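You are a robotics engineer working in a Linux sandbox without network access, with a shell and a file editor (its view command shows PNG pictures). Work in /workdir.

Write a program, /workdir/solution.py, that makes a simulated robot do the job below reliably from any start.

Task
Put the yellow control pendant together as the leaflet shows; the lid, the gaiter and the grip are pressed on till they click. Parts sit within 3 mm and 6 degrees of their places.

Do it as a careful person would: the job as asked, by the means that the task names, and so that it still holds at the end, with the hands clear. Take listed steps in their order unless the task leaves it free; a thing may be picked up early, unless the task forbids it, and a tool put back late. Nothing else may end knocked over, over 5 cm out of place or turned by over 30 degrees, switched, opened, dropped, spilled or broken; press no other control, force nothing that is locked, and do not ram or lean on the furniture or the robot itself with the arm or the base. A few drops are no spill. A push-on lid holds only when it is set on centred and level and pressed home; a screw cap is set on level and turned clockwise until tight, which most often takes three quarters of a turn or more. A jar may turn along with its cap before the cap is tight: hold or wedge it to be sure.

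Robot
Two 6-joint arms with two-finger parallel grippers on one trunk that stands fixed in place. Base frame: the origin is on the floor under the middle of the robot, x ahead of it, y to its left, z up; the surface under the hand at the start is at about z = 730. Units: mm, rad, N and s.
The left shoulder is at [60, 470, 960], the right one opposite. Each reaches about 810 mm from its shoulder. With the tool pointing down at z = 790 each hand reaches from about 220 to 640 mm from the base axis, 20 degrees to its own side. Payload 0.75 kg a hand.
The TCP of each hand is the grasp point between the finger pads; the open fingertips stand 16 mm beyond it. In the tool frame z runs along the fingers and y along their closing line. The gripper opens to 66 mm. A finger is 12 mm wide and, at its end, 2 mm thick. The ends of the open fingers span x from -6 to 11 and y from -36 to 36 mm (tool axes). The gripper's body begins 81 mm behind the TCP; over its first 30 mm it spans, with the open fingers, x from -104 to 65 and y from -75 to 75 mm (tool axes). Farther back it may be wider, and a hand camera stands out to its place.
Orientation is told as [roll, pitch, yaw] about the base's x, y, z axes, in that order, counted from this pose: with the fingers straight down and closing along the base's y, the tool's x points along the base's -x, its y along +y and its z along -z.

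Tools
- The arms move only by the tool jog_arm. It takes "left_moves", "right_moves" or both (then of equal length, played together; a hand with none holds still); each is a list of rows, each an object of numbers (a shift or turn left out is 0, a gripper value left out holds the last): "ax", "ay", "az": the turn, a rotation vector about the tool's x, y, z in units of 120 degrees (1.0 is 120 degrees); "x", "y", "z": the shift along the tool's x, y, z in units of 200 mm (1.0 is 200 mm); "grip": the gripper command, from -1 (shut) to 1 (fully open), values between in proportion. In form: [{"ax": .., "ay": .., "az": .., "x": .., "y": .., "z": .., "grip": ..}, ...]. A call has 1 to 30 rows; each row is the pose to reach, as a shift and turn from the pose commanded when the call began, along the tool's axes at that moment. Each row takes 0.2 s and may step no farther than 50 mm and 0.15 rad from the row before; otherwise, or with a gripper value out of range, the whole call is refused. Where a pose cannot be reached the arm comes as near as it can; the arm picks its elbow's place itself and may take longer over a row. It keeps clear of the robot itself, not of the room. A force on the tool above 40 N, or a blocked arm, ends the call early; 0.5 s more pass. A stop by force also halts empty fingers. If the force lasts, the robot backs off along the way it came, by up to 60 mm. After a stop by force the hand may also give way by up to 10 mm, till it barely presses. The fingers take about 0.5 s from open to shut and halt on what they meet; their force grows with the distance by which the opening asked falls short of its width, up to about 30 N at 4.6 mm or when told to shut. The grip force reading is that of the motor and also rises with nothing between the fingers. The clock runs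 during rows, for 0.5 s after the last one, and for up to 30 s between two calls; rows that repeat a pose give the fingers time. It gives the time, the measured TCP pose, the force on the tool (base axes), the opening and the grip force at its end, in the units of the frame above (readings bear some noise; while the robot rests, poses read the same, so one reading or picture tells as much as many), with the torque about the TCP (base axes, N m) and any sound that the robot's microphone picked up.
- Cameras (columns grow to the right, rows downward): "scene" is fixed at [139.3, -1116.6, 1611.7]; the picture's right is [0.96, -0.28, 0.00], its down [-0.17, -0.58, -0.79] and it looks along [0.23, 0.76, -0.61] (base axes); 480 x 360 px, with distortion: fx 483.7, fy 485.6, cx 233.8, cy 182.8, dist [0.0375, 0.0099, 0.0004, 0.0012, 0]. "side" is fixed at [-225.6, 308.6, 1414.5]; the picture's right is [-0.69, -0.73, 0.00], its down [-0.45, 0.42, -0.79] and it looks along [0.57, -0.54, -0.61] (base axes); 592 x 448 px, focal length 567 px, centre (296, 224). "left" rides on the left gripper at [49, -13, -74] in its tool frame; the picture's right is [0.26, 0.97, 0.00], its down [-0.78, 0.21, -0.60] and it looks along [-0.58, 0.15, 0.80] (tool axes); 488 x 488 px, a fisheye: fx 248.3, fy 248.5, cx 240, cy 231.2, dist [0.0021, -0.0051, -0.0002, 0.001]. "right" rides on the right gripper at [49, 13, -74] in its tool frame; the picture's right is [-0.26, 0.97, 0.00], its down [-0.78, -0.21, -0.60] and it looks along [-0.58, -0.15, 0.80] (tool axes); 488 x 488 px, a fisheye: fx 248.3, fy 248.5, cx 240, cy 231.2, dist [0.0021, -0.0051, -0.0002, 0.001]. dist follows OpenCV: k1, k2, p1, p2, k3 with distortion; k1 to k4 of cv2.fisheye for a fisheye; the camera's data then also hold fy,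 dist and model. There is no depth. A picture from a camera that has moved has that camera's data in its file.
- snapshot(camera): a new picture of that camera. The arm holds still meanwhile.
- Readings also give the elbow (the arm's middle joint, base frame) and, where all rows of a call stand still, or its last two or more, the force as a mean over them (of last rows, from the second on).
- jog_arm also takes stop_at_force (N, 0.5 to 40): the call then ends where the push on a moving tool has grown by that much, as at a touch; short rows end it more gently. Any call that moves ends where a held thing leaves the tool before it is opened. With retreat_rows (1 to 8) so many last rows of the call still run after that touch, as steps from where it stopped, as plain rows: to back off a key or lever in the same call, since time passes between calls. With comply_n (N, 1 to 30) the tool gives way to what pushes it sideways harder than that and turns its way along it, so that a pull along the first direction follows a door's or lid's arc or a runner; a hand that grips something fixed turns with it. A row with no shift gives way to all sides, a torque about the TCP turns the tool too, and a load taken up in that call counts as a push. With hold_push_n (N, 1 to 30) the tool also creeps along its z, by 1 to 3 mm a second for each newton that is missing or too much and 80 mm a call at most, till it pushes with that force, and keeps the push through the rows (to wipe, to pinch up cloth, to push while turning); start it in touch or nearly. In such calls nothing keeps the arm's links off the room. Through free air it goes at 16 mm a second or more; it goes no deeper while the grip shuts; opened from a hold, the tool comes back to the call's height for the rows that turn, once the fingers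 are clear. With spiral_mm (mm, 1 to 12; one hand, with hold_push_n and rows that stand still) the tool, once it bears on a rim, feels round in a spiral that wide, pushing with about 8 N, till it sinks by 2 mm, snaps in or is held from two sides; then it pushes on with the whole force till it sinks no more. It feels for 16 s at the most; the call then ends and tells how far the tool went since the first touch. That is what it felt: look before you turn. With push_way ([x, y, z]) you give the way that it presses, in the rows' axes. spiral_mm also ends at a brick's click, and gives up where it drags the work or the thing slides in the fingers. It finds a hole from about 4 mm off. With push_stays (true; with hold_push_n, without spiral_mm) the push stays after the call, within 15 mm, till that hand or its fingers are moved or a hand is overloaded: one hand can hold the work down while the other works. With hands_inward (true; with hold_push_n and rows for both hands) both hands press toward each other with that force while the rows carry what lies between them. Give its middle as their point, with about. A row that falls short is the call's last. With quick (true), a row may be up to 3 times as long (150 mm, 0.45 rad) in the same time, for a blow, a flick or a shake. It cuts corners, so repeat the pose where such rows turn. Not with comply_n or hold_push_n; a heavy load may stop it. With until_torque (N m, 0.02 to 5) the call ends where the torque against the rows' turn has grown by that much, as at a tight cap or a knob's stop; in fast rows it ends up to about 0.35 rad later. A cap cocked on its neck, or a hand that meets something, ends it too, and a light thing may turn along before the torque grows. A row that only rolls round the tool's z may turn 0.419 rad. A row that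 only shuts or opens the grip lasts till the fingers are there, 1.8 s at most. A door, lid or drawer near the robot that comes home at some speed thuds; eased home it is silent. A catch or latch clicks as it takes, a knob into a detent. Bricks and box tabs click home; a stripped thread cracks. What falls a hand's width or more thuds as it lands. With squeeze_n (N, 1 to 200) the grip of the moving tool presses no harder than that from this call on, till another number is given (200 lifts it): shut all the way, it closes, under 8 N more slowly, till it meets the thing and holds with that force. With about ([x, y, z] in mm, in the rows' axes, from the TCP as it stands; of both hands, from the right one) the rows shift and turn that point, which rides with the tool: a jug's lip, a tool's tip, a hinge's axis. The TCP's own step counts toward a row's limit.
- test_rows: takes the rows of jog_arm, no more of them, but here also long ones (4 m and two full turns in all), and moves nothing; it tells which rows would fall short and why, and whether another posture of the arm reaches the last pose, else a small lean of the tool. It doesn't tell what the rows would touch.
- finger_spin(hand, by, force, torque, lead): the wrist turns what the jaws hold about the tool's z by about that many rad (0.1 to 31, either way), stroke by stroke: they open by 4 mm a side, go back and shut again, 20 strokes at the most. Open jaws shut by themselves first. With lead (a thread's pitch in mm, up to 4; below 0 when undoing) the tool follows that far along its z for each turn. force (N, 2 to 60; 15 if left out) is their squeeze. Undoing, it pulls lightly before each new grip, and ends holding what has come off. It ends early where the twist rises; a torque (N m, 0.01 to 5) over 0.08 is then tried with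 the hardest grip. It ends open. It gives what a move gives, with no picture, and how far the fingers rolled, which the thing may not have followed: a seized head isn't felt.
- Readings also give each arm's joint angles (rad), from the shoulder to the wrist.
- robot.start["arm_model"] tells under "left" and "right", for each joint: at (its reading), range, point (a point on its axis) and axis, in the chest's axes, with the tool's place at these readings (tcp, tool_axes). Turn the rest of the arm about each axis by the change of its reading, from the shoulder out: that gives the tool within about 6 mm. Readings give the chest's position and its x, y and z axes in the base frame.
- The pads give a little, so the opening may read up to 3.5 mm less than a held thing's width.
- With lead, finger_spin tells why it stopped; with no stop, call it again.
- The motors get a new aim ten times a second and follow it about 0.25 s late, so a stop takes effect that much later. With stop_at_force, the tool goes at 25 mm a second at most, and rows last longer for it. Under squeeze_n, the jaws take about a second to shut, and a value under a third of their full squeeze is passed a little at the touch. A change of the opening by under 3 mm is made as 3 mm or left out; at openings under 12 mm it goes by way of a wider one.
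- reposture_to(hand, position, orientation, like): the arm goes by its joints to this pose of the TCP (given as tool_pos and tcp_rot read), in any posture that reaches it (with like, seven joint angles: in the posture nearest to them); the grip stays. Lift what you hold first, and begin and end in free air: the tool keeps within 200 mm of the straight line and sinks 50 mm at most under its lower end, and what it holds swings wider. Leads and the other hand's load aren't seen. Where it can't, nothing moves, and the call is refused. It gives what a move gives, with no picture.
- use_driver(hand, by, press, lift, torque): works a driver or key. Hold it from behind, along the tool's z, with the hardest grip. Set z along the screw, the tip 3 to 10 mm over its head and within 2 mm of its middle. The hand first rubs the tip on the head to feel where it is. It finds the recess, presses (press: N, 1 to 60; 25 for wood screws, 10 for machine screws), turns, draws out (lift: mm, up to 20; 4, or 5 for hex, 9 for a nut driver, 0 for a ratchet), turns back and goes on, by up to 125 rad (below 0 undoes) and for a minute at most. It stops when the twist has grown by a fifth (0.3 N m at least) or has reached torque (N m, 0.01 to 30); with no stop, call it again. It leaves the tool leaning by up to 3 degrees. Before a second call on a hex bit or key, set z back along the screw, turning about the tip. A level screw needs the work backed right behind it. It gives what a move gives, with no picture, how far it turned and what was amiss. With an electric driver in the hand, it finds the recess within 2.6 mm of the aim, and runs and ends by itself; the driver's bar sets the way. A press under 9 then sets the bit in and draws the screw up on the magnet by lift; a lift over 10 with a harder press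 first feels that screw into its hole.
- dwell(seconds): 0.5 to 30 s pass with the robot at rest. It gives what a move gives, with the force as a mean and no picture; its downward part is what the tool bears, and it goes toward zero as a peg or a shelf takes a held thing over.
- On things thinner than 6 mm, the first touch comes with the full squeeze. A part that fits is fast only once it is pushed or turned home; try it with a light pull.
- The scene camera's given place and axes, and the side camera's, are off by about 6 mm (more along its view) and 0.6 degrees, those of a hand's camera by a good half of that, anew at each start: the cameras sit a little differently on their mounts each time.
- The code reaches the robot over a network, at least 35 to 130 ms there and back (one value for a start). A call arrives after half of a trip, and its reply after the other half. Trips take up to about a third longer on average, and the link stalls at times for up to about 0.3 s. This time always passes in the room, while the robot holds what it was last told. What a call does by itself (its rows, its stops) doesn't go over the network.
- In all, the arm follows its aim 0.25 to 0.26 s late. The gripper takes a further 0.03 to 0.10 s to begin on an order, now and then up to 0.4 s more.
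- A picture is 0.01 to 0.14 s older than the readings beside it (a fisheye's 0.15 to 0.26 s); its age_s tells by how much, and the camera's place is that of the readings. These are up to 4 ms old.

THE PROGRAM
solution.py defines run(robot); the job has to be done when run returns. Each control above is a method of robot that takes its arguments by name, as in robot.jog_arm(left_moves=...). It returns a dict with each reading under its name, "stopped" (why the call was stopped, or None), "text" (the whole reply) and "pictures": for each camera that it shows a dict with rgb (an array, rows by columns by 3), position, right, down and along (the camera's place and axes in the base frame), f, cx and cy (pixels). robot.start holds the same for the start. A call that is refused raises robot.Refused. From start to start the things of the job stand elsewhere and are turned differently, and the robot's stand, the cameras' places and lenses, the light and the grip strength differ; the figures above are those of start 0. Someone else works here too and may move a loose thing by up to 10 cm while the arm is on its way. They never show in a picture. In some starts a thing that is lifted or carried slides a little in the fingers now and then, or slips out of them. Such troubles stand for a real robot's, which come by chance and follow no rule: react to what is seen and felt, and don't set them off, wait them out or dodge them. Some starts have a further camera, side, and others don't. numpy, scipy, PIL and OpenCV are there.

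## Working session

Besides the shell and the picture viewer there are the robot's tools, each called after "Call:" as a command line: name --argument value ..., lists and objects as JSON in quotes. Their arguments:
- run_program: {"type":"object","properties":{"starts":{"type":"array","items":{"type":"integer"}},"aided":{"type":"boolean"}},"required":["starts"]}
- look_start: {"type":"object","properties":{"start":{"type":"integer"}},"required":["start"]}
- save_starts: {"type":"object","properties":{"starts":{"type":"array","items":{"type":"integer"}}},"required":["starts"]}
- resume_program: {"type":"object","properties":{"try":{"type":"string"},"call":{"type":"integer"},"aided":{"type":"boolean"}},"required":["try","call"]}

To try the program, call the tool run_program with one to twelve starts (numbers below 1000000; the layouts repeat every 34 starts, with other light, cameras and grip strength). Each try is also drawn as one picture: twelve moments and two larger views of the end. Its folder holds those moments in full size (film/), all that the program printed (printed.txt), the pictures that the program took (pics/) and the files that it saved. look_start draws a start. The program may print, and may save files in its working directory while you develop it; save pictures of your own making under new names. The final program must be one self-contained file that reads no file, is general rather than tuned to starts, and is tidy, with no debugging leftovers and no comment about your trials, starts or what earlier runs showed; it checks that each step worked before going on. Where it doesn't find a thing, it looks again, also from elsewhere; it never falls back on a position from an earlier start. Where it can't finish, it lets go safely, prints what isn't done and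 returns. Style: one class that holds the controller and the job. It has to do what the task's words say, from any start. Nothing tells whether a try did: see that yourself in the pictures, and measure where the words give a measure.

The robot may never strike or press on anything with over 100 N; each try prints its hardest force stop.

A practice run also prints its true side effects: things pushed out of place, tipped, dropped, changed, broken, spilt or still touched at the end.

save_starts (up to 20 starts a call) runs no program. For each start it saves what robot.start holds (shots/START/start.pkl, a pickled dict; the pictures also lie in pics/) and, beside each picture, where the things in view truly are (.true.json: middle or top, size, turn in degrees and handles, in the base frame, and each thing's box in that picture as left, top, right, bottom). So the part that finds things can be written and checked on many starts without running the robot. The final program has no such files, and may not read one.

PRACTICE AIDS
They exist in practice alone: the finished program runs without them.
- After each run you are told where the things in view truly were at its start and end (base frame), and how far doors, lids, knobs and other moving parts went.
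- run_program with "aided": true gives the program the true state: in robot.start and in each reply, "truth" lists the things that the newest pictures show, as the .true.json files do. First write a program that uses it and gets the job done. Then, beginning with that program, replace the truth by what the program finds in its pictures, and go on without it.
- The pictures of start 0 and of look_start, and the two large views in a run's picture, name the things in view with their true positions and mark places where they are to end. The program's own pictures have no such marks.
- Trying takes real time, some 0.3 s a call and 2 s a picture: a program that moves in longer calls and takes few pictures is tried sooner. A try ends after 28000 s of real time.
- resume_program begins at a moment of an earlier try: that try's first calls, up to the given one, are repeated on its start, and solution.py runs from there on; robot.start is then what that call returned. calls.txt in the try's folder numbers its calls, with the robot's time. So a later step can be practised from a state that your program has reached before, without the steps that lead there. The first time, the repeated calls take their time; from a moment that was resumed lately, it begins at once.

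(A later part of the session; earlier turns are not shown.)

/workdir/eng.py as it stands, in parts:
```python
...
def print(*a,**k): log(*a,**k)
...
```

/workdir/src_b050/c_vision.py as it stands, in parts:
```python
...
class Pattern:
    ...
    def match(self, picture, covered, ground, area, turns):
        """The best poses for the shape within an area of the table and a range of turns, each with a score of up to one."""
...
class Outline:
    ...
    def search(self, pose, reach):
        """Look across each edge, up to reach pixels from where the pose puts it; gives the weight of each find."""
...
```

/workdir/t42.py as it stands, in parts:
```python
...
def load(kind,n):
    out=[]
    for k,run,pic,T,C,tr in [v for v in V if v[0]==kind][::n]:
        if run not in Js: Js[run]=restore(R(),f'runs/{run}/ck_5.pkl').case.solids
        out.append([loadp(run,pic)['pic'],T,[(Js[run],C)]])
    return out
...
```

```bash
cd /workdir; cat lg.sh; grep -n "STOP\|MOVED\|TROUBLE\|SLIP\|BAD" runs/051_start25[347]/log.txt | cut -c1-230
```

```text
#!/bin/bash
# lg.sh RUNGLOB FROM TO : log of parts FROM..TO
f=$(ls -d runs/$1* | tail -1)/log.txt
awk -v a=$2 -v b=${3:-$2} '/^=====/{k=$2} k!="" && k>=a && k<=b' $f | grep -v -E "^   pic|CHECKPOINT" | sed -E 's/ +/ /g; s/\[ /[/g; s/Grasp\(point=//; s/heading=//; s/, cost.*seats=[A-Za-z]*\)//; s/([0-9]\.[0-9])[0-9]+/\1/g' | cut -c1-150
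runs/051_start253/log.txt:226:   MOVED damper ring [371.0, -136.0, 765.0] 82.0 1 -> [372.0, -136.0, 752.0] 82.0 0
runs/051_start253/log.txt:284:   MOVED damper ring [372.0, -260.0, 764.0] 32.0 1 -> [373.0, -260.0, 752.0] 32.0 0
runs/051_start253/log.txt:312:   MOVED joystick board [285.0, -70.0, 785.0] 60.0 1 -> [291.0, -70.0, 767.0] 61.0 0
runs/051_start253/log.txt:484:   STOP 420 stopped in row 6 (left hand): the held thing left the tool; the commanded pose is now the measured one
runs/051_start253/log.txt:486:[751.5] SLIP lid [253.42 -21.7  799.17]
runs/051_start253/log.txt:487:[754.3] TROUBLE the lid slipped out of the fingers TRUE [-230.  -156.   -12.8] yaw 11 tilt 1 at [216.0, 32.0, 766.0]
runs/051_start253/log.txt:490:   MOVED pendant lid [216.0, 32.0, 766.0] -79.0 1 -> [219.0, 22.0, 738.0] -62.0 0
runs/051_start253/log.txt:510:   STOP 451 stopped in row 3 (left hand): the held thing left the tool; the commanded pose is now the measured one
runs/051_start253/log.txt:511:[833.8] BAD GRASP 0
runs/051_start253/log.txt:512:[836.3] TROUBLE the fingers got no good hold of the lid TRUE [-220.  -153.   -40.8] yaw 28 tilt 0 at [219.0, 22.0, 738.0]
runs/051_start253/log.txt:515:   MOVED pendant lid [219.0, 22.0, 738.0] -62.0 0 -> [219.0, 19.0, 738.0] -68.0 0
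runs/051_start253/log.txt:527:   STOP 473 stopped in row 7 (left hand): the held thing left the tool; the commanded pose is now the measured one
runs/051_start253/log.txt:529:[884.7] SLIP lid [275.8  -32.   801.18]
runs/051_start253/log.txt:530:[887.5] TROUBLE the lid slipped out of the fingers TRUE [-213.  -151.    -7.8] yaw 22 tilt 3 at [221.0, 15.0, 771.0]
runs/051_start253/log.txt:533:   MOVED pendant lid [221.0, 15.0, 771.0] -68.0 3 -> [239.0, 4.0, 738.0] -44.0 0
runs/051_start253/log.txt:554:   MOVED joystick board [372.0, -198.0, 795.0] -89.0 0 -> [377.0, -198.0, 795.0] -92.0 0
runs/051_start253/log.txt:555:   MOVED pendant case [372.0, -198.0, 754.0] -90.0 0 -> [377.0, -197.0, 754.0] -92.0 0
runs/051_start253/log.txt:556:   MOVED rubber keypad [372.0, -173.0, 774.0] 91.0 0 -> [378.0, -173.0, 774.0] 88.0 0
runs/051_start253/log.txt:557:   MOVED lid gasket [372.0, -198.0, 776.0] 91.0 0 -> [378.0, -197.0, 776.0] 88.0 0
runs/051_start253/log.txt:558:   MOVED damper ring [372.0, -137.0, 752.0] 82.0 0 -> [380.0, -135.0, 752.0] 79.0 0
runs/051_start253/log.txt:559:   MOVED slot grommet [371.0, -108.0, 765.0] 90.0 0 -> [381.0, -107.0, 765.0] 87.0 0
runs/051_start253/log.txt:563:[957.7] TROUBLE the case is not where it was TRUE [ 5.2 -4.8 12.2] yaw 3 tilt 2 at [372.0, -202.0, 791.0]
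runs/051_start253/log.txt:569:   MOVED pendant lid [289.0, -25.0, 760.0] -15.0 2 -> [290.0, -23.0, 738.0] -14.0 0
runs/051_start253/log.txt:635:   STOP 584 stopped in row 4 (right hand): the force on the tool passed its limit at 42 N (the readings are from after the stop); the commanded pose is now the measured one
runs/051_start253/log.txt:678:   STOP 632 stopped in row 3 (right hand): the force on the tool passed its limit at 44 N (the readings are from after the stop); the commanded pose is now the measured one
runs/051_start253/log.txt:683:   MOVED pendant lid [378.0, -199.0, 791.0] -92.0 1 -> [377.0, -197.0, 779.0] -92.0 0
runs/051_start253/log.txt:732:   MOVED stick gaiter [376.0, -233.0, 831.0] 95.0 0 -> [376.0, -232.0, 800.0] 95.0 0
runs/051_start253/log.txt:817:   MOVED stick grip [377.0, -232.0, 844.0] 162.0 1 -> [376.0, -231.0, 832.0] 162.0 0
runs/051_start254/log.txt:28:   MOVED pendant case [395.0, -117.0, 754.0] 91.0 0 -> [367.0, -70.0, 754.0] 91.0 0
runs/051_start254/log.txt:240:   MOVED damper ring [368.0, -133.0, 763.0] -68.0 1 -> [368.0, -133.0, 752.0] -68.0 0
runs/051_start254/log.txt:289:   MOVED damper ring [365.0, -8.0, 765.0] 107.0 1 -> [366.0, -8.0, 752.0] 107.0 0
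runs/051_start254/log.txt:317:   MOVED joystick board [481.0, -86.0, 790.0] 105.0 1 -> [483.0, -91.0, 767.0] 106.0 0
runs/051_start254/log.txt:426:   MOVED wooden board rest [449.0, 100.0, 736.0] -90.0 0 -> [446.0, 102.0, 736.0] -90.0 0
runs/051_start254/log.txt:436:   MOVED lid gasket [275.0, -119.0, 758.0] -90.0 0 -> [280.0, -116.0, 732.0] -89.0 0
runs/051_start254/log.txt:499:[813.0] TROUBLE the gasket lies askew TRUE [ 1.  -0.   2.4] yaw 0 tilt 1 at [367.0, -69.0, 778.0]
runs/051_start254/log.txt:594:   STOP 531 stopped in row 3 (right hand): the force on the tool passed its limit at 42 N (the readings are from after the stop); the commanded pose is now the measured one
runs/051_start254/log.txt:637:   MOVED pendant lid [367.0, -69.0, 790.0] 91.0 0 -> [367.0, -70.0, 779.0] 91.0 0
runs/051_start254/log.txt:687:   MOVED stick gaiter [366.0, -35.0, 832.0] -118.0 1 -> [366.0, -35.0, 800.0] -123.0 0
runs/051_start254/log.txt:763:   MOVED stick grip [365.0, -35.0, 854.0] 165.0 1 -> [366.0, -35.0, 832.0] 164.0 0
runs/051_start257/log.txt:155:   MOVED slot grommet [283.0, -34.0, 764.0] -179.0 1 -> [283.0, -33.0, 739.0] -179.0 0
runs/051_start257/log.txt:243:   MOVED damper ring [441.0, -165.0, 766.0] -100.0 0 -> [441.0, -165.0, 752.0] -100.0 0
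runs/051_start257/log.txt:293:   MOVED damper ring [385.0, -55.0, 763.0] 75.0 1 -> [385.0, -55.0, 752.0] 75.0 0
runs/051_start257/log.txt:322:   MOVED joystick board [277.0, -34.0, 790.0] 75.0 2 -> [276.0, -35.0, 767.0] 75.0 0
runs/051_start257/log.txt:444:   MOVED lid gasket [275.0, -50.0, 757.0] 105.0 1 -> [279.0, -45.0, 732.0] 106.0 0
runs/051_start257/log.txt:521:   MOVED pendant lid [277.0, -25.0, 756.0] -90.0 5 -> [278.0, -24.0, 738.0] -89.0 0
runs/051_start257/log.txt:547:   MOVED pendant lid [414.0, -112.0, 787.0] 117.0 0 -> [413.0, -110.0, 779.0] 117.0 0
runs/051_start257/log.txt:558:   STOP 525 stopped in row 3 (right hand): the force on the tool passed its limit at 53 N (the readings are from after the stop); the commanded pose is now the measured one
runs/051_start257/log.txt:559:[917.2] BAD GRASP 12.6
runs/051_start257/log.txt:560:[919.8] TROUBLE the fingers got no good hold of the gaiter TRUE [-308.6  205.1  -51.9] yaw -7 tilt 0 at [354.0, -446.0, 747.0]
runs/051_start257/log.txt:608:   MOVED stick gaiter [396.0, -78.0, 804.0] -85.0 1 -> [397.0, -79.0, 800.0] -86.0 0
runs/051_start257/log.txt:650:   MOVED clamp collar [396.0, -79.0, 792.0] -154.0 4 -> [396.0, -79.0, 791.0] -154.0 0
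runs/051_start257/log.txt:704:   MOVED stick grip [396.0, -79.0, 843.0] -63.0 1 -> [397.0, -78.0, 832.0] -63.0 0
```

```bash
cd /workdir && sed -n 470,690p runs/051_start253/log.txt | grep -v -E "^   pic|CHECKPOINT" | sed -E 's/ +/ /g; s/\[ /[/g; s/([0-9]\.[0-9])[0-9]+/\1/g' | cut -c1-150
```

```text
===== 7 lid cpu 73
[708.1] travel right [262.4 -60.2 937.8] 1 30.0
[717.8] PLAN lid left 2.3 (36.0, 0, 11.8) 28 10.1 (array([282.6, -37.1 ]), 0)
[717.8] travel right [330. -330. 950.] 1 30.0
[721.0] travel left [213.9 -3.7 787.5] 1 30.0
[728.8] locate lid 0.6 0.6 [1.6 1.0 2.6 -4.4 -4.4 0.1]
[746.1] at grasp [-0.1 -0.4 -0.0] [-1. 1.9 1.1]
[747.5] closed 25.9 33.7 [-0.1 -0.9 -0.6] [-0.7 1.1 2.0]
[748.9] load 0.7 True [0.3 0.0 0.3 -14.1 2.8 0.3] 25.9
[748.9] travel left [318.2 -37.8 782.3] 1 22.3
 STOP 420 stopped in row 6 (left hand): the held thing left the tool; the commanded pose is now the measured one
 WIDTH 420 left 25.9 -> 0.0 25.8 t 751.5
[751.5] SLIP lid [253.4 -21.7 799.1]
[754.3] TROUBLE the lid slipped out of the fingers TRUE [-230. -156. -12.8] yaw 11 tilt 1 at [216.0, 32.0, 766.0]
[754.3] travel left [330. 300. 950.] 1 30.0
[760.5] travel right [233.9 -45.4 937.8] 1 30.0
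 MOVED pendant lid [216.0, 32.0, 766.0] -79.0 1 -> [219.0, 22.0, 738.0] -62.0 0
[763.5] suspect lid 0.6 0.8 err [-5. -3. -0.] yaw -0 tilt 0/0
[763.5] travel right [252.2 -4.2 810.7 ] 1 30.0
[769.5] travel right [330. -330. 950.] 1 30.0
[773.6] travel left [256.2 49.5 806.1] 1 30.0
[777.2] travel left [224.8 36.9 848.8] 1 22.2
[780.9] examine lid 0.8 err [-6. -3. 2.] yaw -1 tilt 0/0
[780.9] travel left [330. 300. 950.] 1 30.0
[795.3] travel right [262.4 -60.2 937.8] 1 30.0
[798.1] PLAN lid left 2.2 (36.0, 0, 11.8) 28 10.1 (array([282.6, -37.1 ]), 0)
[798.1] travel right [330. -330. 950.] 1 30.0
[801.3] travel left [229.3 -12.7 789.6] 1 30.0
[810.1] locate lid 0.6 0.6 [-0.3 0.0 0.5 0.0 0.6 3.9 ]
[832.2] at grasp [0.7 -1.4 0.2] [-1.8 1.1 1.4]
 STOP 451 stopped in row 3 (left hand): the held thing left the tool; the commanded pose is now the measured one
[833.8] BAD GRASP 0
[836.3] TROUBLE the fingers got no good hold of the lid TRUE [-220. -153. -40.8] yaw 28 tilt 0 at [219.0, 22.0, 738.0]
[836.3] travel left [330. 300. 950.] 1 30.0
[850.9] travel right [262.4 -60.2 937.8] 1 30.0
 MOVED pendant lid [219.0, 22.0, 738.0] -62.0 0 -> [219.0, 19.0, 738.0] -68.0 0
[853.7] PLAN lid left 2.3 (36.0, 0, 11.8) 28 10.2 (array([282.6, -37.1 ]), 0)
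[853.7] travel right [330. -330. 950.] 1 30.0
[856.9] travel left [229.3 -12.4 790.1] 1 30.0
[864.4] locate lid 0.6 0.6 [2.8 -1.3 0.1 -4.2 -2.3 -112.8]
[879.3] at grasp [0.8 -0.4 0.5] [-2. 3.1 1.7]
[880.7] closed 25.9 33.1 [0.9 -0.6 -1.4] [-1.1 2.3 2.2]
[882.1] load 0.6 True [0.5 0.1 -0.2 35.7 -1.5 8.7] 25.9
[882.1] travel left [318.1 -35.9 782.0] 1 23.9
 STOP 473 stopped in row 7 (left hand): the held thing left the tool; the commanded pose is now the measured one
 WIDTH 473 left 25.9 -> 0.0 24.5 t 884.7
[884.7] SLIP lid [275.8 -32. 801.1]
[887.5] TROUBLE the lid slipped out of the fingers TRUE [-213. -151. -7.8] yaw 22 tilt 3 at [221.0, 15.0, 771.0]
[887.5] travel left [330. 300. 950.] 1 30.0
[893.1] travel right [255.7 -55.2 937.8] 1 30.0
 MOVED pendant lid [221.0, 15.0, 771.0] -68.0 3 -> [239.0, 4.0, 738.0] -44.0 0
[895.9] suspect lid 0.7 0.8 err [-5. -2. -0.] yaw -1 tilt 0/0
[895.9] travel right [271. -23.3 810.6] 1 30.0
[901.4] travel right [239.9 -9.1 821.3] 1 30.0
[905.4] examine lid 0.8 err [-5. -2. 1.] yaw -1 tilt 0/0
[905.4] PLAN lid right 0.8 (30, 0, 6.3) 54 0.0 None
[905.4] travel right [256.9 -20.7 787.6] 1 30.0
[917.9] locate lid 0.7 0.7 [0.4 -0.0 0.8 -0.2 0.6 0.6]
[934.5] at grasp [0.0 1.5 3.1 ] [-0.3 -1.1 0.8]
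[935.5] at grasp [-0.0 1.7 -0.2] [-0.8 0.4 0.2]
[936.9] closed 53.3 32.4 [0.1 1.9 -2.1] [-0.4 -1.1 2.6]
[938.3] load 0.7 True [-0.6 0.0 0.8 0.5 0.8 10.8] 53.3
[938.3] travel right [296.0 -232.9 862.6] 1 23.5
[941.8] load 0.2 False None 53.3
[941.8] locate case 0.7 0.7 [1.1 0.8 -0.4 -2. -0.4 -4.1]
 MOVED joystick board [372.0, -198.0, 795.0] -89.0 0 -> [377.0, -198.0, 795.0] -92.0 0
 MOVED pendant case [372.0, -198.0, 754.0] -90.0 0 -> [377.0, -197.0, 754.0] -92.0 0
 MOVED rubber keypad [372.0, -173.0, 774.0] 91.0 0 -> [378.0, -173.0, 774.0] 88.0 0
 MOVED lid gasket [372.0, -198.0, 776.0] 91.0 0 -> [378.0, -197.0, 776.0] 88.0 0
 MOVED damper ring [372.0, -137.0, 752.0] 82.0 0 -> [380.0, -135.0, 752.0] 79.0 0
 MOVED slot grommet [371.0, -108.0, 765.0] 90.0 0 -> [381.0, -107.0, 765.0] 87.0 0
[957.7] load 0.5 True [1.1 0.2 0.2 -0.2 -4.3 -1.3] 53.3
[957.7] locate case 0.2 0.2 [-1.0 -0.2 0.5 0.0 -0.4 12.3]
[957.7] TROUBLE the case is not where it was TRUE [5.2 -4.8 12.2] yaw 3 tilt 2 at [372.0, -202.0, 791.0]
[957.7] travel right [311.7 -33.4 773.3] 4 24.3
[964.2] load 0.6 True [1.0 -0.0 -0.0 0.2 -4.9 0.5] 53.3
[968.9] aside [1.6 0.7 3. ] [-2.3 -3.4 7.7]
[971.7] travel right [342.4 -220.7 937.8] 1 30.0
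 MOVED pendant lid [289.0, -25.0, 760.0] -15.0 2 -> [290.0, -23.0, 738.0] -14.0 0
[975.4] find case 0.3 err [-6. -4. -1.] yaw -1 tilt 0/0
[975.4] travel right [291.7 -55.3 937.8] 1 30.0
[978.5] suspect lid 0.9 0.9 err [-5. -3. 0.] yaw -1 tilt 0/0
[978.5] travel right [318.7 -54.9 810.9] 1 30.0
[984.3] travel right [254.5 -3.3 814.3] 1 30.0
[990.2] travel right [277.5 -61.0 815.0] 1 30.0
[994.7] examine lid 0.8 err [-5. -2. 1.] yaw -1 tilt 0/0
[994.7] PLAN lid right 0.5 (0, 0, 6.3) 54 0.3 None
[994.7] travel right [286.5 -25.8 787.6] 1 30.0
[1009.3] locate lid 0.8 0.8 [0.5 0.0 0.3 -1.3 4.2 0.5]
[1018.8] at grasp [-0.5 0.6 0.3] [-0.9 -2.5 0.2]
[1020.2] closed 53.3 32.7 [-0.4 0.9 -1.9] [-0.9 -1.8 3.1]
[1021.6] load 0.7 True [-0.6 0.2 0.9 -1.4 -5.3 -3.3] 53.3
[1021.6] travel right [301.0 -199.4 861.6] 2 30.0
[1026.2] load 0.7 True [0.0 0.0 -0.0 0.0 0.7 0.5] 53.3
[1026.2] locate case 0.8 0.8 [0.9 0.7 0.7 5.1 0.5 -0.5 ]
[1038.7] load 0.7 True [0.1 -0.0 -0.0 0.1 1.6 0.2] 53.3
[1038.7] locate case 0.6 0.6 [-0.2 -0.6 1.1 0.7 -2.0 -2.3]
[1042.0] lined up [-0.4 -0.1 11.7] [0.6 -1.5 5.2]
[1042.9] down 9 [-0.0 0.2 10.4] [0.9 -1. 0.1] 53.3
[1043.9] step 1.1 [-0.1 0.2 9.4] [-0.2 -0.8 0.5] 53.3 [-2.5 0.6 -5.2]
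[1044.9] step 1.1 [-0.0 2.1 8.9] [0.4 0. -0.3] 53.3 [-9.4 2.9 -0.1]
[1045.9] step 0 [-0.5 -0.2 7.5] [-0.7 0.3 0.5] 53.3 [0.5 0.7 0.7]
[1046.9] step 0 [-0.5 -0.2 7.4] [-0.8 1.5 1.3] 53.3 [0.5 0.7 -0.2]
[1047.9] step 0 [-0.5 -0.2 7.3] [-0.1 0. 2. ] 53.3 [0.5 0.7 -0.2]
[1048.9] step 0 [-0.0 0.1 7.2] [0.4 0.6 0.1] 53.3 [-1.4 2.7 -0.2]
[1049.9] step 1.1 [0.4 0.5 6.8] [-0.6 0.3 1.5] 53.3 [-1.3 3.7 -0.2]
[1050.8] step 0 [0.4 0.5 6.7] [0.1 -0.6 0.2] 53.3 [-1.3 3.7 -0.2]
[1051.8] step 0 [0.6 0.3 6.6] [-0.2 0. 0.1] 53.3 [0.7 5.7 -0.2]
[1052.8] step 0 [0.5 0.3 6.6] [0.6 2.6 0.4] 53.3 [0.7 5.7 -0.2]
[1053.8] step 0 [-1.1 -0.2 7.2] [0.3 -0.3 0.2] 53.3 [7.6 -1.3 2.6]
[1054.8] step 1.1 [-0.4 0.3 6.4] [0.5 0.6 -0.9] 53.3 [2.7 3.7 2.7]
[1055.8] step 1.1 [-0.4 0.3 6.3] [0.3 0.8 1. ] 53.3 [2.7 3.7 2.7]
[1056.8] step 1.1 [0.0 0.8 6.0] [0.2 -0.1 0.7] 53.3 [-1.1 7.9 3.8]
[1057.8] step 1.1 [0.1 1.2 4.6] [0.6 0.7 0.3] 53.3 [-1.2 7.8 1.8]
[1058.7] step 1.1 [0.2 1.5 3.9] [0.7 2.8 1.6] 53.3 [0.9 12.8 -0.1]
[1059.7] step 1.1 [0.1 1.3 3.1] [-0.3 0. 5.7] 53.3 [0.9 12.8 -0.1]
[1062.5] press 12 [-0.2 0.1 -0.5] [2.9 -2.0 -0.0] [1.8 1.9 14.1] 53.3
[1064.1] press 20 [-0.2 0.1 -0.7] [1.0 -0.0 -0.0] [1.9 1.8 21.6] 53.3
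[1065.7] press 26 [-0.2 0.1 -0.9] [2.9 -2.0 -0.0] [2. 1.2 22.3] 53.3
[1067.3] press 31 [-0.2 0.1 -1.0] [3.0 -2.0 -2.0] [1.8 2.1 27.4] 53.3
[1068.8] press 35 [0.0 0.1 -1.3] [1.9 -3.0 -1.0] [2.1 4.3 31.4] 53.3
[1070.2] eased [-0.0 0.1 -0.8] [0.5 1. 9. ]
[1076.4] rubbed [0.3 1.1 2.2] [-0.9 0.3 5. ]
[1078.0] press 12 [0.0 -0.0 -0.4 ] [0.0 2.0 -0.9] [0.3 0.5 15.7] 53.3
[1079.6] press 20 [0.0 -0.0 -0.5 ] [0.0 2.0 -0.9] [1.2 1.6 21.2] 53.3
[1081.2] press 26 [-0.1 -0. -0.4] [-1.9 1.0 -0.9] [1.9 3.1 25.2] 53.3
[1082.8] press 31 [-0.1 0.1 -0.4] [-1.9 1.0 -0.9] [1.2 1.8 28.8] 53.3
[1084.4] press 35 [-0.1 0.1 -0.5] [-1.9 1.0 -0.9] [2.3 3.7 30.4] 53.3
[1085.8] eased [-0.4 -0.0 0.5] [-0.8 0.2 2. ]
[1092.0] rubbed [0.1 1. 2.4] [-0.6 -0.1 4.6]
[1093.6] press 12 [0.1 -0.2 -0.4] [0.0 0.0 -2. ] [0.3 0.6 13.7] 53.3
[1095.2] press 20 [0.1 -0.1 -0.6] [0.0 0.0 -2.0] [0.7 1.5 20.5] 53.3
[1096.8] press 26 [0.1 -0.1 -0.8] [-1.9 0.0 -1.9] [1.7 1.5 28.2] 53.3
[1098.4] press 31 [0.1 -0.1 -0.8] [-1.9 1.1 -1.9] [1.1 1.9 30.4] 53.3
[1099.9] press 35 [0.1 -0.1 -0.9] [-1.9 1.1 -1.9] [1. 0.5 35. ] 53.3
 STOP 584 stopped in row 4 (right hand): the force on the tool passed its limit at 42 N (the readings are from after the stop); the commanded pose is 
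[1101.3] press 50 [0. -0.2 -0.2] [-1.9 0.0 -1.9] [-1.3 -1.9 4.8] 53.3
[1101.3] eased [0. -0.2 -0.2] [-1.3 -1.9 4.8]
[1108.4] load 0.7 True [-0.0 -0.0 0.3 -2.4 3.8 -0.6] 53.3
[1108.4] locate case 0.5 0.5 [-0.8 -0.5 1.0 1.1 0.9 0.4]
[1121.3] lined up [-0.3 -0.0 13.8] [-4.8 -2.2 -0.9]
[1122.3] down 9 [-0. 0.6 8.7] [1.4 -0.8 -0.3] 53.3
[1123.3] step 0 [-0.1 0.6 8.6] [1. -0.1 0.1] 53.3 [-4.4 -2.6 0.8]
[1124.3] step 0 [-0.5 -0.6 7.9 ] [1. 0.5 0.3] 53.3 [-0.4 -2.6 2.8]
[1125.2] step 0 [-0.5 -0.6 7.8 ] [-0.7 -0.6 -0.7] 53.3 [0.5 -2.7 2.8]
[1126.2] step 0 [-0.6 -0.7 7.8 ] [0.3 -1.8 1.3] 53.3 [0.5 -2.7 2.8]
[1127.2] step 0 [-0.7 -0.7 7.5] [-1.1 -1.5 1.8] 53.3 [2.5 -4.7 2.8]
[1128.2] step 0 [1.1 1.1 7.4] [-0.2 -1. 1. ] 53.3 [-6.2 4.4 2.9]
[1129.2] step 0 [-0.5 0.1 7.2 ] [0.2 -0.3 -0.9] 53.3 [-2.4 -2.6 3.8]
[1130.2] step 0 [-0.6 0.0 7.2 ] [-0.5 0. 0.2] 53.3 [-0.4 -2.6 3.8]
[1131.2] step 1.1 [-0.7 0.1 7.1 ] [-1. 0.2 -0.4] 53.3 [-0.4 -2.6 3.8]
[1132.2] step 1.1 [-0.2 0.1 6.5 ] [0.2 -0.6 0.1] 53.3 [-0.4 -2.6 3.8]
[1133.2] step 1.1 [0.0 0.2 5.1] [0.9 -1.3 1.7] 53.3 [-2.4 -0.6 3.8]
[1134.2] step 1.1 [0.2 0.7 2.9] [0.8 -1. 1.4] 53.3 [-2.4 -0.6 2.8]
[1135.2] step 1.1 [0.4 0.8 2.7] [-0.8 -1.3 1.4] 53.3 [-2.4 -0.6 2.8]
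[1136.1] step 1.1 [0.7 1.0 2.4] [0.2 -1.3 1.8] 53.3 [-3.4 -0.6 2.8]
[1137.1] step 1.1 [0.7 1.0 2.1] [-1.6 -1.4 2.9] 53.3 [-3.4 -0.6 2.8]
[1138.1] step 1.1 [0.7 1.1 2.1] [-1.8 -3.3 6.7] 53.3 [-3.4 -0.6 2.8]
[1140.9] press 12 [0.4 0.1 -0.5 ] [-3.0 -0.9 0.0] [-3.9 -3.6 17.1] 53.3
[1142.5] press 20 [0.4 0.1 -0.7 ] [-5.0 -0.9 0.0] [-3.1 -2.8 24. ] 53.3
[1144.1] press 26 [0.5 0.1 -1. ] [-7.0 -0.8 -1.9] [-3.7 -2.5 31.6] 53.3
[1145.7] press 31 [0.5 0.1 -1. ] [-7.0 -0.8 -1.9] [-2.6 -2.5 34.7] 53.3
[1147.2] press 35 [0.3 0.1 -1. ] [-7.0 -0.8 -1.9] [-1.5 -1.8 39.3] 53.3
[1148.6] eased [0.1 0.0 -0.5 ] [-4.6 -3.8 10.1]
[1154.8] rubbed [0.9 1.3 1.7] [-4.3 -3.5 9.4]
[1156.6] press 12 [0.0 0.0 -0.4 ] [-2.0 -2. -0.0] [-2.4 -2.4 17.4] 53.3
[1158.2] press 20 [-0.0 -0.0 -0.5 ] [-5.0 0.0 0.0] [-1.5 -1.5 24. ] 53.3
[1159.8] press 26 [-0.0 -0.0 -0.6 ] [-5.0 0.0 0.0] [-1.9 -2.4 27.2] 53.3
[1161.3] press 31 [0.0 0.0 -0.7 ] [-4.0 0.0 0.0] [-2.1 -2.5 33. ] 53.3
[1162.9] press 35 [0.0 0.0 -0.9 ] [-5.0 0.0 0.0] [-0.4 -0.8 37.8] 53.3
[1164.3] eased [-0.1 -0.1 0. ] [-3. -2.9 7.9]
[1170.5] rubbed [0.8 1.1 1.7] [-2.3 -2.2 6.1]
[1172.1] press 12 [0.0 0.0 -0.3 ] [1.0 2.0 0.0] [-2.9 -3. 16.7] 53.3
[1173.7] press 20 [0.0 0.0 -0.5] [-0.8 4.0 1.0] [-2. -1.8 24.3] 53.3
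[1175.3] press 26 [0.0 0.3 -0.5] [-0.9 4.0 1.0] [-2.9 -2.6 28.9] 53.3
[1176.9] press 31 [0.1 0.4 -0.6] [-1.9 4.0 1.0] [-1. -1.2 34.8] 53.3
[1178.5] press 35 [0.1 0.4 -0.6] [-1.9 4.0 1.0] [-0.5 -1.1 38.7] 53.3
 STOP 632 stopped in row 3 (right hand): the force on the tool passed its limit at 44 N (the readings are from after the stop); the commanded pose is 
 SOUND 632 heard: snap
 WIDTH 632 right 53.3 -> 53.6 33.2 t 1179.5
[1179.5] press 50 [-0.4 -0.1 -2.7] [0.0 3.0 2.0] [3. 2.2 -3.1] 53.6
[1179.5] eased [-0.4 -0.1 -2.7] [3. 2.2 -3.1]
 MOVED pendant lid [378.0, -199.0, 791.0] -92.0 1 -> [377.0, -197.0, 779.0] -92.0 0
[1184.9] locate case 0.5 0.5 [-0.4 0.1 -0.4 0.1 0.1 -1.2]
[1184.9] SEAT lid 1 0.9 0.9 [-0.2 0.3 -0.3 -3.2 -6.6 5.0] 0.9 TRUE [0. 0. 0.2] yaw 0 tilt 0 at [377.0, -197.0, 779.0]
===== 8 gaiter cpu 131
[1184.9] PLAN gaiter right -0.2 (0, 0, 30.3) 14 0.0 None
[1184.9] travel right [467.8 -239.0 804.2] 1 30.0
```

```bash
cd /workdir && cat > t48.py <<'E'
import glob,re,collections
out=collections.defaultdict(list)
for f in sorted(glob.glob('runs/0[3-9]*/log.txt')):
    part=None; last=None; n=0; snap=False
    for l in open(f):
        m=re.match(r'===== (\d+) (\S+)',l)
        if m: part=m.group(2); last=None; n=0; hi=0
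        if 'heard: snap' in l: snap=True
        m=re.search(r'\] press (\d+) \[.*?\] \[.*?\] \[(.*?)\]',l)
        if m and part:
            n+=1; F=float(m.group(2).split()[2])
            if snap: out[part].append((f.split('/')[1].replace('_start',':'),int(m.group(1)),round(hi),n)); snap=False
            hi=max(hi,F)
        elif snap and re.search(r'\] (step|wiggle|rubbed|down)',l): out[part].append((f.split('/')[1].replace('_start',':'),0,0,0)); snap=False
for p,v in out.items():
    print(p,len(v),sorted(collections.Counter(x[1] for x in v).items()))
    print('   ',[x for x in v if x[1]>=35 or x[3]>5])
E
python t48.py; sed -n 570,640p runs/051_start254/log.txt | grep -v -E "^   pic|CHECKPOINT" | sed -E 's/ +/ /g; s/\[ /[/g; s/([0-9]\.[0-9])[0-9]+/\1/g' | cut -c1-120 | grep -v "step"; grep -n "pic " runs/051_start253/log.txt | sed -n '/^55[0-9]\|^56[0-2]/p'
```

```text
lid 65 [(12, 17), (20, 31), (26, 9), (31, 2), (35, 2), (36, 2), (41, 1), (50, 1)]
    [('038:131', 36, 35, 5), ('038:132', 41, 31, 6), ('039:134', 36, 30, 5), ('047:223', 20, 37, 20), ('051:250', 35, 30, 5), ('051:253', 50, 39, 32), ('051:254', 35, 35, 31)]
gaiter 63 [(0, 2), (12, 9), (20, 45), (26, 7)]
    [('038:131', 26, 32, 8)]
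grip 59 [(12, 17), (20, 40), (26, 2)]
    []
 WIDTH 509 right 52.8 -> 53.2 32.0 t 932.8
[936.8] press 12 [0.0 -0.1 -0.3] [-3.7 -6.2 1.0] [-0.5 -4. 17.7] 52.8
[938.5] press 20 [0.0 -0.1 -0.4] [-1.8 -6.1 2.8] [0.8 -0.9 23.1] 52.8
[940.2] press 26 [-0.0 -0.1 -0.6] [-4.0 -9.1 6.4] [3.4 -0.9 25.1] 52.8
[941.8] press 31 [-0.0 -0.2 -0.7] [-4.0 -9.1 6.4] [1.6 0.6 30.8] 52.8
[943.5] press 35 [-0.1 -0.2 -0.8] [-4.1 -9.1 8.2 ] [2.9 1.2 34. ] 52.8
 WIDTH 517 right 52.8 -> 53.2 32.2 t 945.0
[945.0] eased [-0.1 -0.2 -0.2] [-0.9 -2.9 7.9]
[951.3] rubbed [0.7 0.2 3.0] [-2.4 -5.3 8.7]
 WIDTH 519 right 53.2 -> 52.8 31.9 t 952.9
[952.9] press 12 [-0.1 0.1 -0.3] [0.9 0.0 1.7] [0.2 -3.1 19. ] 52.8
[954.6] press 20 [-0.1 0.1 -0.4] [0.9 0.0 1.7] [2.6 -0.8 23.2] 52.8
[956.2] press 26 [-0.1 0.1 -0.5] [0.9 0.0 1.7] [2.5 0.7 29.6] 52.8
[957.9] press 31 [-0.1 0.0 -0.4] [-0.2 -0.9 3.5] [2.9 0.3 28.6] 52.8
[959.5] press 35 [-0.1 0.1 -0.5] [-0.2 -0.9 3.5] [4.2 1.4 35. ] 52.8
[961.0] eased [-0.1 -0.0 -0.0] [-1.7 -3.1 8.2]
[967.3] rubbed [0.7 0.2 3.1] [-1. -2.8 4.6]
[968.9] press 12 [-0.0 0.0 -0.4] [-2.0 -2.0 0.0] [-0.7 -2. 17.1] 52.8
[970.6] press 20 [-0. 0.0 -0.5] [0.8 -1.0 1.8 ] [0.6 -0.2 21.5] 52.8
[972.2] press 26 [-0. 0.0 -0.5] [0.8 -1.0 1.8 ] [2.6 -0.6 27.8] 52.8
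[973.9] press 31 [-0.0 0.0 -0.5] [-1.1 -2.0 1.8] [1.3 -0.3 30.2] 52.8
[975.5] press 35 [-0.0 0.0 -0.6] [-0.1 -3.1 1.8] [2.8 1. 34.2] 52.8
 STOP 531 stopped in row 3 (right hand): the force on the tool passed its limit at 42 N (the readings are from after the
[976.8] press 50 [-0.0 -0.1 -0.1] [-1.6 -5.2 0.9] [-1. -3.2 5.7] 52.8
[976.8] eased [-0.0 -0.1 -0.1] [-1. -3.2 5.7]
[988.9] load 0.8 True [-0.1 0.1 -0.4 0.0 13.5 3.1] 52.8
[988.9] locate case 0.6 0.6 [0.0 -0.1 -0.1 -1.4 -0.3 -1.8]
[1002.1] lined up [-0.0 0.0 13.6] [1.9 -1.5 2.4 ]
[1003.2] down 9 [-0.5 -0.2 9.1] [-0.6 0.2 -0.1] 52.8
 WIDTH 559 right 52.8 -> 53.2 32.5 t 1019.9
[1019.9] press 12 [-0.0 0.7 -0.4] [-1.7 -9.3 1.0] [-1.4 -3.2 16. ] 53.2
[1021.6] press 20 [-0.0 0.6 -0.7] [-1.4 -9.2 3.7 ] [0.4 0.3 22.2] 53.2
[1023.3] press 26 [0.0 0.6 -0.8] [-2.5 -9.2 5.4] [0.3 0.7 25.7] 53.2
[1024.9] press 31 [0.0 0.6 -0.9] [-2.5 -9.2 5.4] [0.3 0. 30. ] 53.2
[1026.6] press 35 [0.2 0.2 -1.4] [-2.4 -8.2 5.4] [0.9 0.9 27. ] 53.5
[1028.1] eased [0.2 0.3 -1.2] [0.3 -1.3 4.5]
[1034.4] rubbed [0.2 -0.0 1.8 ] [0.4 -0.8 3.5]
[1036.0] press 12 [-0.1 0.0 -0.3] [-0.9 -2.1 -1.7] [1.2 -0.3 12.7] 53.2
[1037.8] press 20 [-0.3 0.0 -0.8] [-0.9 -2.1 -1.7] [1.3 0.6 17.1] 53.2
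[1039.4] press 26 [-0.3 0.1 -1.0] [1.0 -0.1 -1.7] [1.7 0.3 23.8] 53.2
[1041.1] press 31 [-0.3 -0.0 -1.4 ] [3.1 1.9 -1.8] [4.2 4.3 25. ] 53.2
[1042.8] press 35 [-0.4 0.2 -1.5] [0.6 -0.1 -2.6] [4. 3. 28.4] 53.2
[1044.2] eased [-0.2 0.2 -0.3] [0.4 -1.9 3.5]
[1050.5] rubbed [-0.0 -0.1 1.2] [-0.4 -0.6 1.9]
[1052.1] press 12 [-0.1 0.1 -0.2] [-2.0 -1.0 0.0] [0.6 -2.3 12.5] 53.2
[1053.8] press 20 [-0.1 0.2 -1.0] [-0.1 -4.1 1.8] [0.2 -1. 18.1] 53.2
[1055.5] press 26 [-0.1 0.1 -1.2] [-0.1 -4.2 1.8] [1.6 1.7 24.2] 53.2
[1057.2] press 31 [-0.2 0.2 -1.4] [0.8 -2.1 1.8] [2.6 2.4 26.4] 53.2
 SOUND 577 heard: snap
[1058.8] press 35 [-0. -0.0 -1.9] [2.8 -2.2 1.8] [4.4 4.8 28. ] 53.2
[1060.3] eased [-0.0 -0.1 -1.5] [0.6 -0.7 2.1]
 MOVED pendant lid [367.0, -69.0, 790.0] 91.0 0 -> [367.0, -70.0, 779.0] 91.0 0
[1065.3] locate case 0.8 0.8 [-0.7 0.7 0.1 -5.3 4.0 1.8]
[1065.3] SEAT lid 1 0.9 0.9 [-0.1 -0.5 0.5 0.7 3.5 -0.6] 1.0 TRUE [0. -0. 0.2] yaw 0 tilt 0 at [367.0, -70.0, 779.0]
551:   pic 105 call 499
560:   pic 106 call 507
```

```bash
cd /workdir && cat > t49.py <<'E'
import glob,re
rows=[]
for f in sorted(glob.glob('runs/0[3-9]*/log.txt')):
    part=None; snap=False; plan=None; step=None; n=0; hi=0; first=None; prev=0
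    for l in open(f):
        m=re.match(r'===== (\d+) (\S+)',l)
        if m: part=m.group(2)
        if part!='lid': continue
        m=re.search(r'PLAN lid right \S+ \((\S+), .*?\) \S+ (\S+) None',l)
        if m: plan=(int(float(m.group(1))),round(float(m.group(2))))
        m=re.search(r'\] step \S+ \[(.*?)\] \[(.*?)\] (\S+) \[(.*?)\]',l)
        if m: step=[[round(float(x),1) for x in m.group(k).split()] for k in (1,2,4)]
        if 'heard: snap' in l: snap=True
        m=re.search(r'\] press (\d+) \[(.*?)\] \[(.*?)\] \[(.*?)\]',l)
        if m:
            n+=1; F=float(m.group(4).split()[2]); first=first or step
            if snap: rows.append((n,f.split('/')[1].replace('_start',':'),plan,first[0],[round(x) for x in first[2]],int(m.group(1)),round(prev),round(float(m.group(2).split()[2]),1))); snap=False; break
            prev=F
for r in sorted(rows): print(*r)
E
python t49.py | awk 'NR%2==0 || $1>2'
```

```text
Traceback (most recent call last):
  File "/workdir/t49.py", line 17, in <module>
    if snap: rows.append((n,f.split('/')[1].replace('_start',':'),plan,first[0],[round(x) for x in first[2]],int(m.group(1)),round(prev),round(float(m.group(2).split()[2]),1))); snap=False; break
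                                                                       ~~~~~^^^
TypeError: 'NoneType' object is not subscriptable
```

```bash
cd /workdir && sed -i 's/first=first or step/first=first or step or [[],[],[]]/' t49.py && sed -i 's/for r in sorted(rows)/for r in sorted(rows,key=lambda r:r[:2])/' t49.py && python t49.py | awk 'NR%2==0 || $1>2'
```

```text
1 033:113 None [] [] 12 0 -1.2
1 033:116 None [] [] 12 0 -1.5
1 035:121 None [-0.2, 0.6, 0.5] [-3, 3, -1] 12 0 -1.1
1 038:133 None [0.4, -0.5, 2.8] [-1, 4, 5] 12 0 -2.7
1 040:159 None [0.1, 0.6, 1.7] [4, 3, -6] 12 0 -1.1
1 043:215 (30, 19) [-0.0, 0.3, 1.9] [10, 11, -1] 12 0 -1.3
1 047:228 (30, 26) [0.1, 1.1, 2.6] [-5, 7, 1] 12 0 -0.8
1 049:241 (0, 0) [0.3, 0.4, 1.8] [1, 4, 2] 12 0 -1.2
2 031:109 None [] [] 20 14 -2.9
2 031:111 None [] [] 20 14 -2.0
2 035:120 None [0.9, -0.9, 1.9] [-5, -6, -1] 20 14 -1.6
2 038:129 None [-0.0, 0.9, 3.0] [0, 6, 2] 20 14 -1.3
2 039:136 None [0.3, 1.0, 2.9] [-2, 8, 0] 20 17 -1.4
2 040:154 None [0.2, 0.8, 2.8] [8, 10, 2] 20 15 -1.4
2 040:161 None [0.6, -1.1, 0.7] [8, -1, 7] 20 15 -1.5
2 043:213 (0, 10) [-0.2, 0.7, 3.1] [-10, 1, -1] 20 14 -1.5
2 047:216 (0, 10) [0.2, 1.3, 2.7] [-6, 2, -3] 20 16 -1.8
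2 047:224 (0, 0) [0.3, 0.3, 2.4] [2, 1, 2] 20 15 -1.8
2 049:242 (0, 3) [0.2, 0.6, 3.3] [-5, 5, -2] 20 17 -1.1
2 051:251 (0, 10) [-0.2, -0.0, 0.6] [-4, -1, 0] 20 17 -0.8
2 051:255 (0, 19) [0.2, 0.7, 0.0] [3, 4, 2] 20 14 -1.3
2 051:258 (0, 0) [0.4, 0.1, 0.8] [6, 0, 1] 20 17 -1.1
2 051:260 (0, 10) [0.0, -0.1, 2.8] [4, -4, 1] 20 17 -2.1
3 030:105 None [] [] 26 20 -1.7
3 032:106 None [] [] 26 24 -1.6
3 035:118 None [0.1, -0.3, 3.5] [0, 4, 2] 26 20 -2.1
3 039:153 None [0.3, 1.3, 3.8] [13, 9, -3] 26 18 -2.8
3 043:210 (0, 10) [-0.0, -0.5, 2.2] [0, 3, -2] 26 20 -1.6
3 047:204 (30, 19) [-0.0, 1.2, 2.7] [15, 3, -4] 26 21 -1.8
3 047:219 (0, 0) [-0.2, 1.0, 2.3] [-6, 5, -1] 26 23 -1.6
3 047:220 (-30, 26) [0.1, 0.5, 2.8] [6, 4, 0] 26 21 -2.0
3 049:245 (0, 2) [-0.1, 0.6, 3.9] [4, -3, 0] 26 20 -3.1
4 043:205 (0, 0) [-0.1, 0.9, 3.2] [-6, -2, -2] 31 26 -2.0
4 049:246 (0, 6) [0.7, 1.3, 3.5] [36, 11, -7] 31 26 -2.4
5 038:131 None [0.0, -0.0, 2.9] [0, 5, -1] 36 35 -4.0
5 039:134 None [-0.4, 0.3, 3.6] [2, 1, 0] 36 30 -3.4
5 051:250 (0, 10) [0.7, 0.3, 1.2] [0, 10, 0] 35 30 -1.9
6 038:132 None [0.3, 1.4, 3.8] [22, 22, -5] 41 31 -3.4
20 047:223 (0, 0) [0.2, 0.4, 3.6] [2, -2, 1] 20 16 -1.1
31 051:254 (-30, 26) [0.6, 0.3, 3.0] [-1, 12, 0] 35 26 -2.0
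32 051:253 (0, 0) [0.2, 1.3, 3.2] [1, 13, 0] 50 39 -2.8
```

```bash
cd /workdir && for r in 038_start131 038_start132 039_start134 039_start153 043_start205 047_start223 049_start245 049_start246 051_start250 051_start253 051_start254 051_start255 051_start258 051_start260; do echo -n "$r: "; for p in "slot grommet" keypad "joystick board" gasket; do grep "SEAT $p" runs/$r/log.txt | tail -2 | sed -E 's/.*TRUE (\[[^]]*\]) yaw (\S+) tilt (\S+).*/\1y\2t\3/; s/ +/ /g' | uniq | tr '\n' ' '; echo -n "| "; done; echo; done; python - <<'E'
import json
d=json.load(open('/workdir/shots/0/pics/'+sorted(__import__('os').listdir('/workdir/shots/0/pics'))[-1])) if 0 else None
import pickle
T=pickle.load(open('/workdir/truth_all.pkl','rb'))
for t in T[0]:
    if t['name'] in('pendant lid','lid gasket','slot grommet','pendant case','rubber keypad'): print({k:v for k,v in t.items() if k not in('box',)})
E
```

```text
038_start131: [-0.1 0.9 0.2]y-1t0 [ 0.1 -0.9 0.2]y-1t0 | [0.3 0.2 0.3]y1t0 | [-0. 0. -0.5]y1t0 [ 0. 0. -0.5]y1t0 | [0. 0. 0.4]y0t0 | 
038_start132: [-0. 0. 0.2]y0t0 [0. 0. 0.2]y1t0 | [ 0.6 -1. 0.3]y0t0 | [-1. -0. -0.5]y0t0 | [-0. 1. 0.4]y0t0 [0. 1. 0.4]y0t0 | 
039_start134: [0.1 0.7 0.2]y-1t0 | [-1.1 -0. 0.3]y0t0 | [-0. 0. -0.5]y0t0 [ 0. -0. -0.5]y0t0 | [-1.1 0.9 0.4]y0t0 | 
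039_start153: [1. 0. 0.2]y0t0 [ 1. -1. 0.2]y0t0 | [ 1.1 -0.3 0.3]y0t0 | [ 1. -1. -0.5]y0t0 | [-0. 0. 0.4]y0t0 | 
043_start205: [1. 1.1 0.2]y0t0 [ 1. -0.2 0.2]y0t0 | [1. 0.3 0.3]y1t0 | [ 1. -0. -0.5]y0t0 | [1. 1. 0.4]y0t0 | 
047_start223: [-0.1 0.2 0.2]y0t0 | [-0.9 0.7 0.5]y0t0 | [ 0. 0. -0.5]y0t0 [-0. -0. -0.5]y0t0 | [-0.9 0.5 0.4]y0t0 | 
049_start245: [ 0.3 -0.7 0.2]y-1t0 | [1.3 1. 0.5]y0t0 | [-0. 0. -0.5]y0t0 [ 0. 0. -0.5]y0t0 | [ 0. -0. 0.4]y0t0 | 
049_start246: [-1. 0.4 0.2]y0t0 [-1. 0.6 0.2]y0t0 | [ 0.2 -0.6 0.5]y0t0 | [-1. -0. -0.5]y0t0 | [-1. 1. 0.4]y0t0 | 
051_start250: [0. 0. 0.2]y-1t0 [ 0. -0. 0.2]y-1t0 | [ 0.8 -1. 0.5]y0t0 | [-1. 0. -0.5]y0t0 | [0. 0. 0.4]y0t0 [ 0. -0. 0.4]y0t0 | 
051_start253: [-0. 1. 0.2]y0t0 | [ 0.6 -0.2 0.5]y1t0 | [ 0. 0. -0.5]y1t0 | [-0. -0. 0.4]y1t0 [0. 0. 0.4]y1t0 | 
051_start254: [0. 0.4 0.2]y0t0 | [-1.2 0.7 0.5]y0t0 | [ 0. -0. -0.5]y0t0 [ 0. 0. -0.5]y0t0 | [-1. 0. 0.4]y0t0 | 
051_start255: [0. 0. 0.2]y0t0 [-1. -1. 0.2]y0t0 | [ 0.3 -1.7 2.5]y-3t10 | [ 0. -1. -0.5]y-1t0 | [ 0. -1. 0.4]y0t0 | 
051_start258: [-0. 0.4 0.2]y-1t0 [ 1. -0.4 0.2]y-1t0 | [ 1. -0.5 0.5]y-1t0 | [-0. -0. -0.5]y-1t0 [-0. 0. -0.5]y-1t0 | [1. 0. 0.4]y0t0 | 
051_start260: [ 0. -0.4 0.2]y-1t0 | [-0.3 0.5 0.5]y0t0 | [ 1. 0. -0.5]y0t0 | [-0. 0. 0.4]y0t0 | 
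{'name': 'pendant case', 'centre': [457.0, -210.0, 754.0], 'size': [220.0, 96.0, 48.0], 'yaw': -91.0, 'tilt': 0, 'foot_top_z': [730.0, 778.0]}
{'name': 'slot grommet', 'centre': [482.0, -45.0, 739.0], 'size': [15.0, 24.0, 18.0], 'yaw': 117.0, 'tilt': 0, 'foot_top_z': [730.0, 748.0]}
{'name': 'slot grommet', 'centre': [324.0, -331.0, 739.0], 'size': [15.0, 24.0, 18.0], 'yaw': -62.0, 'tilt': 0, 'foot_top_z': [730.0, 748.0]}
{'name': 'rubber keypad', 'centre': [557.0, -278.0, 744.0], 'size': [46.0, 26.0, 28.0], 'yaw': 163.0, 'tilt': 0, 'foot_top_z': [730.0, 758.0]}
{'name': 'lid gasket', 'centre': [545.0, 58.0, 744.0], 'size': [186.0, 54.0, 4.0], 'yaw': -93.0, 'tilt': 0, 'foot_top_z': [742.0, 746.0]}
{'name': 'pendant lid', 'centre': [341.0, 84.0, 738.0], 'size': [186.0, 54.0, 16.0], 'yaw': -71.0, 'tilt': 0, 'foot_top_z': [730.0, 746.0]}
```

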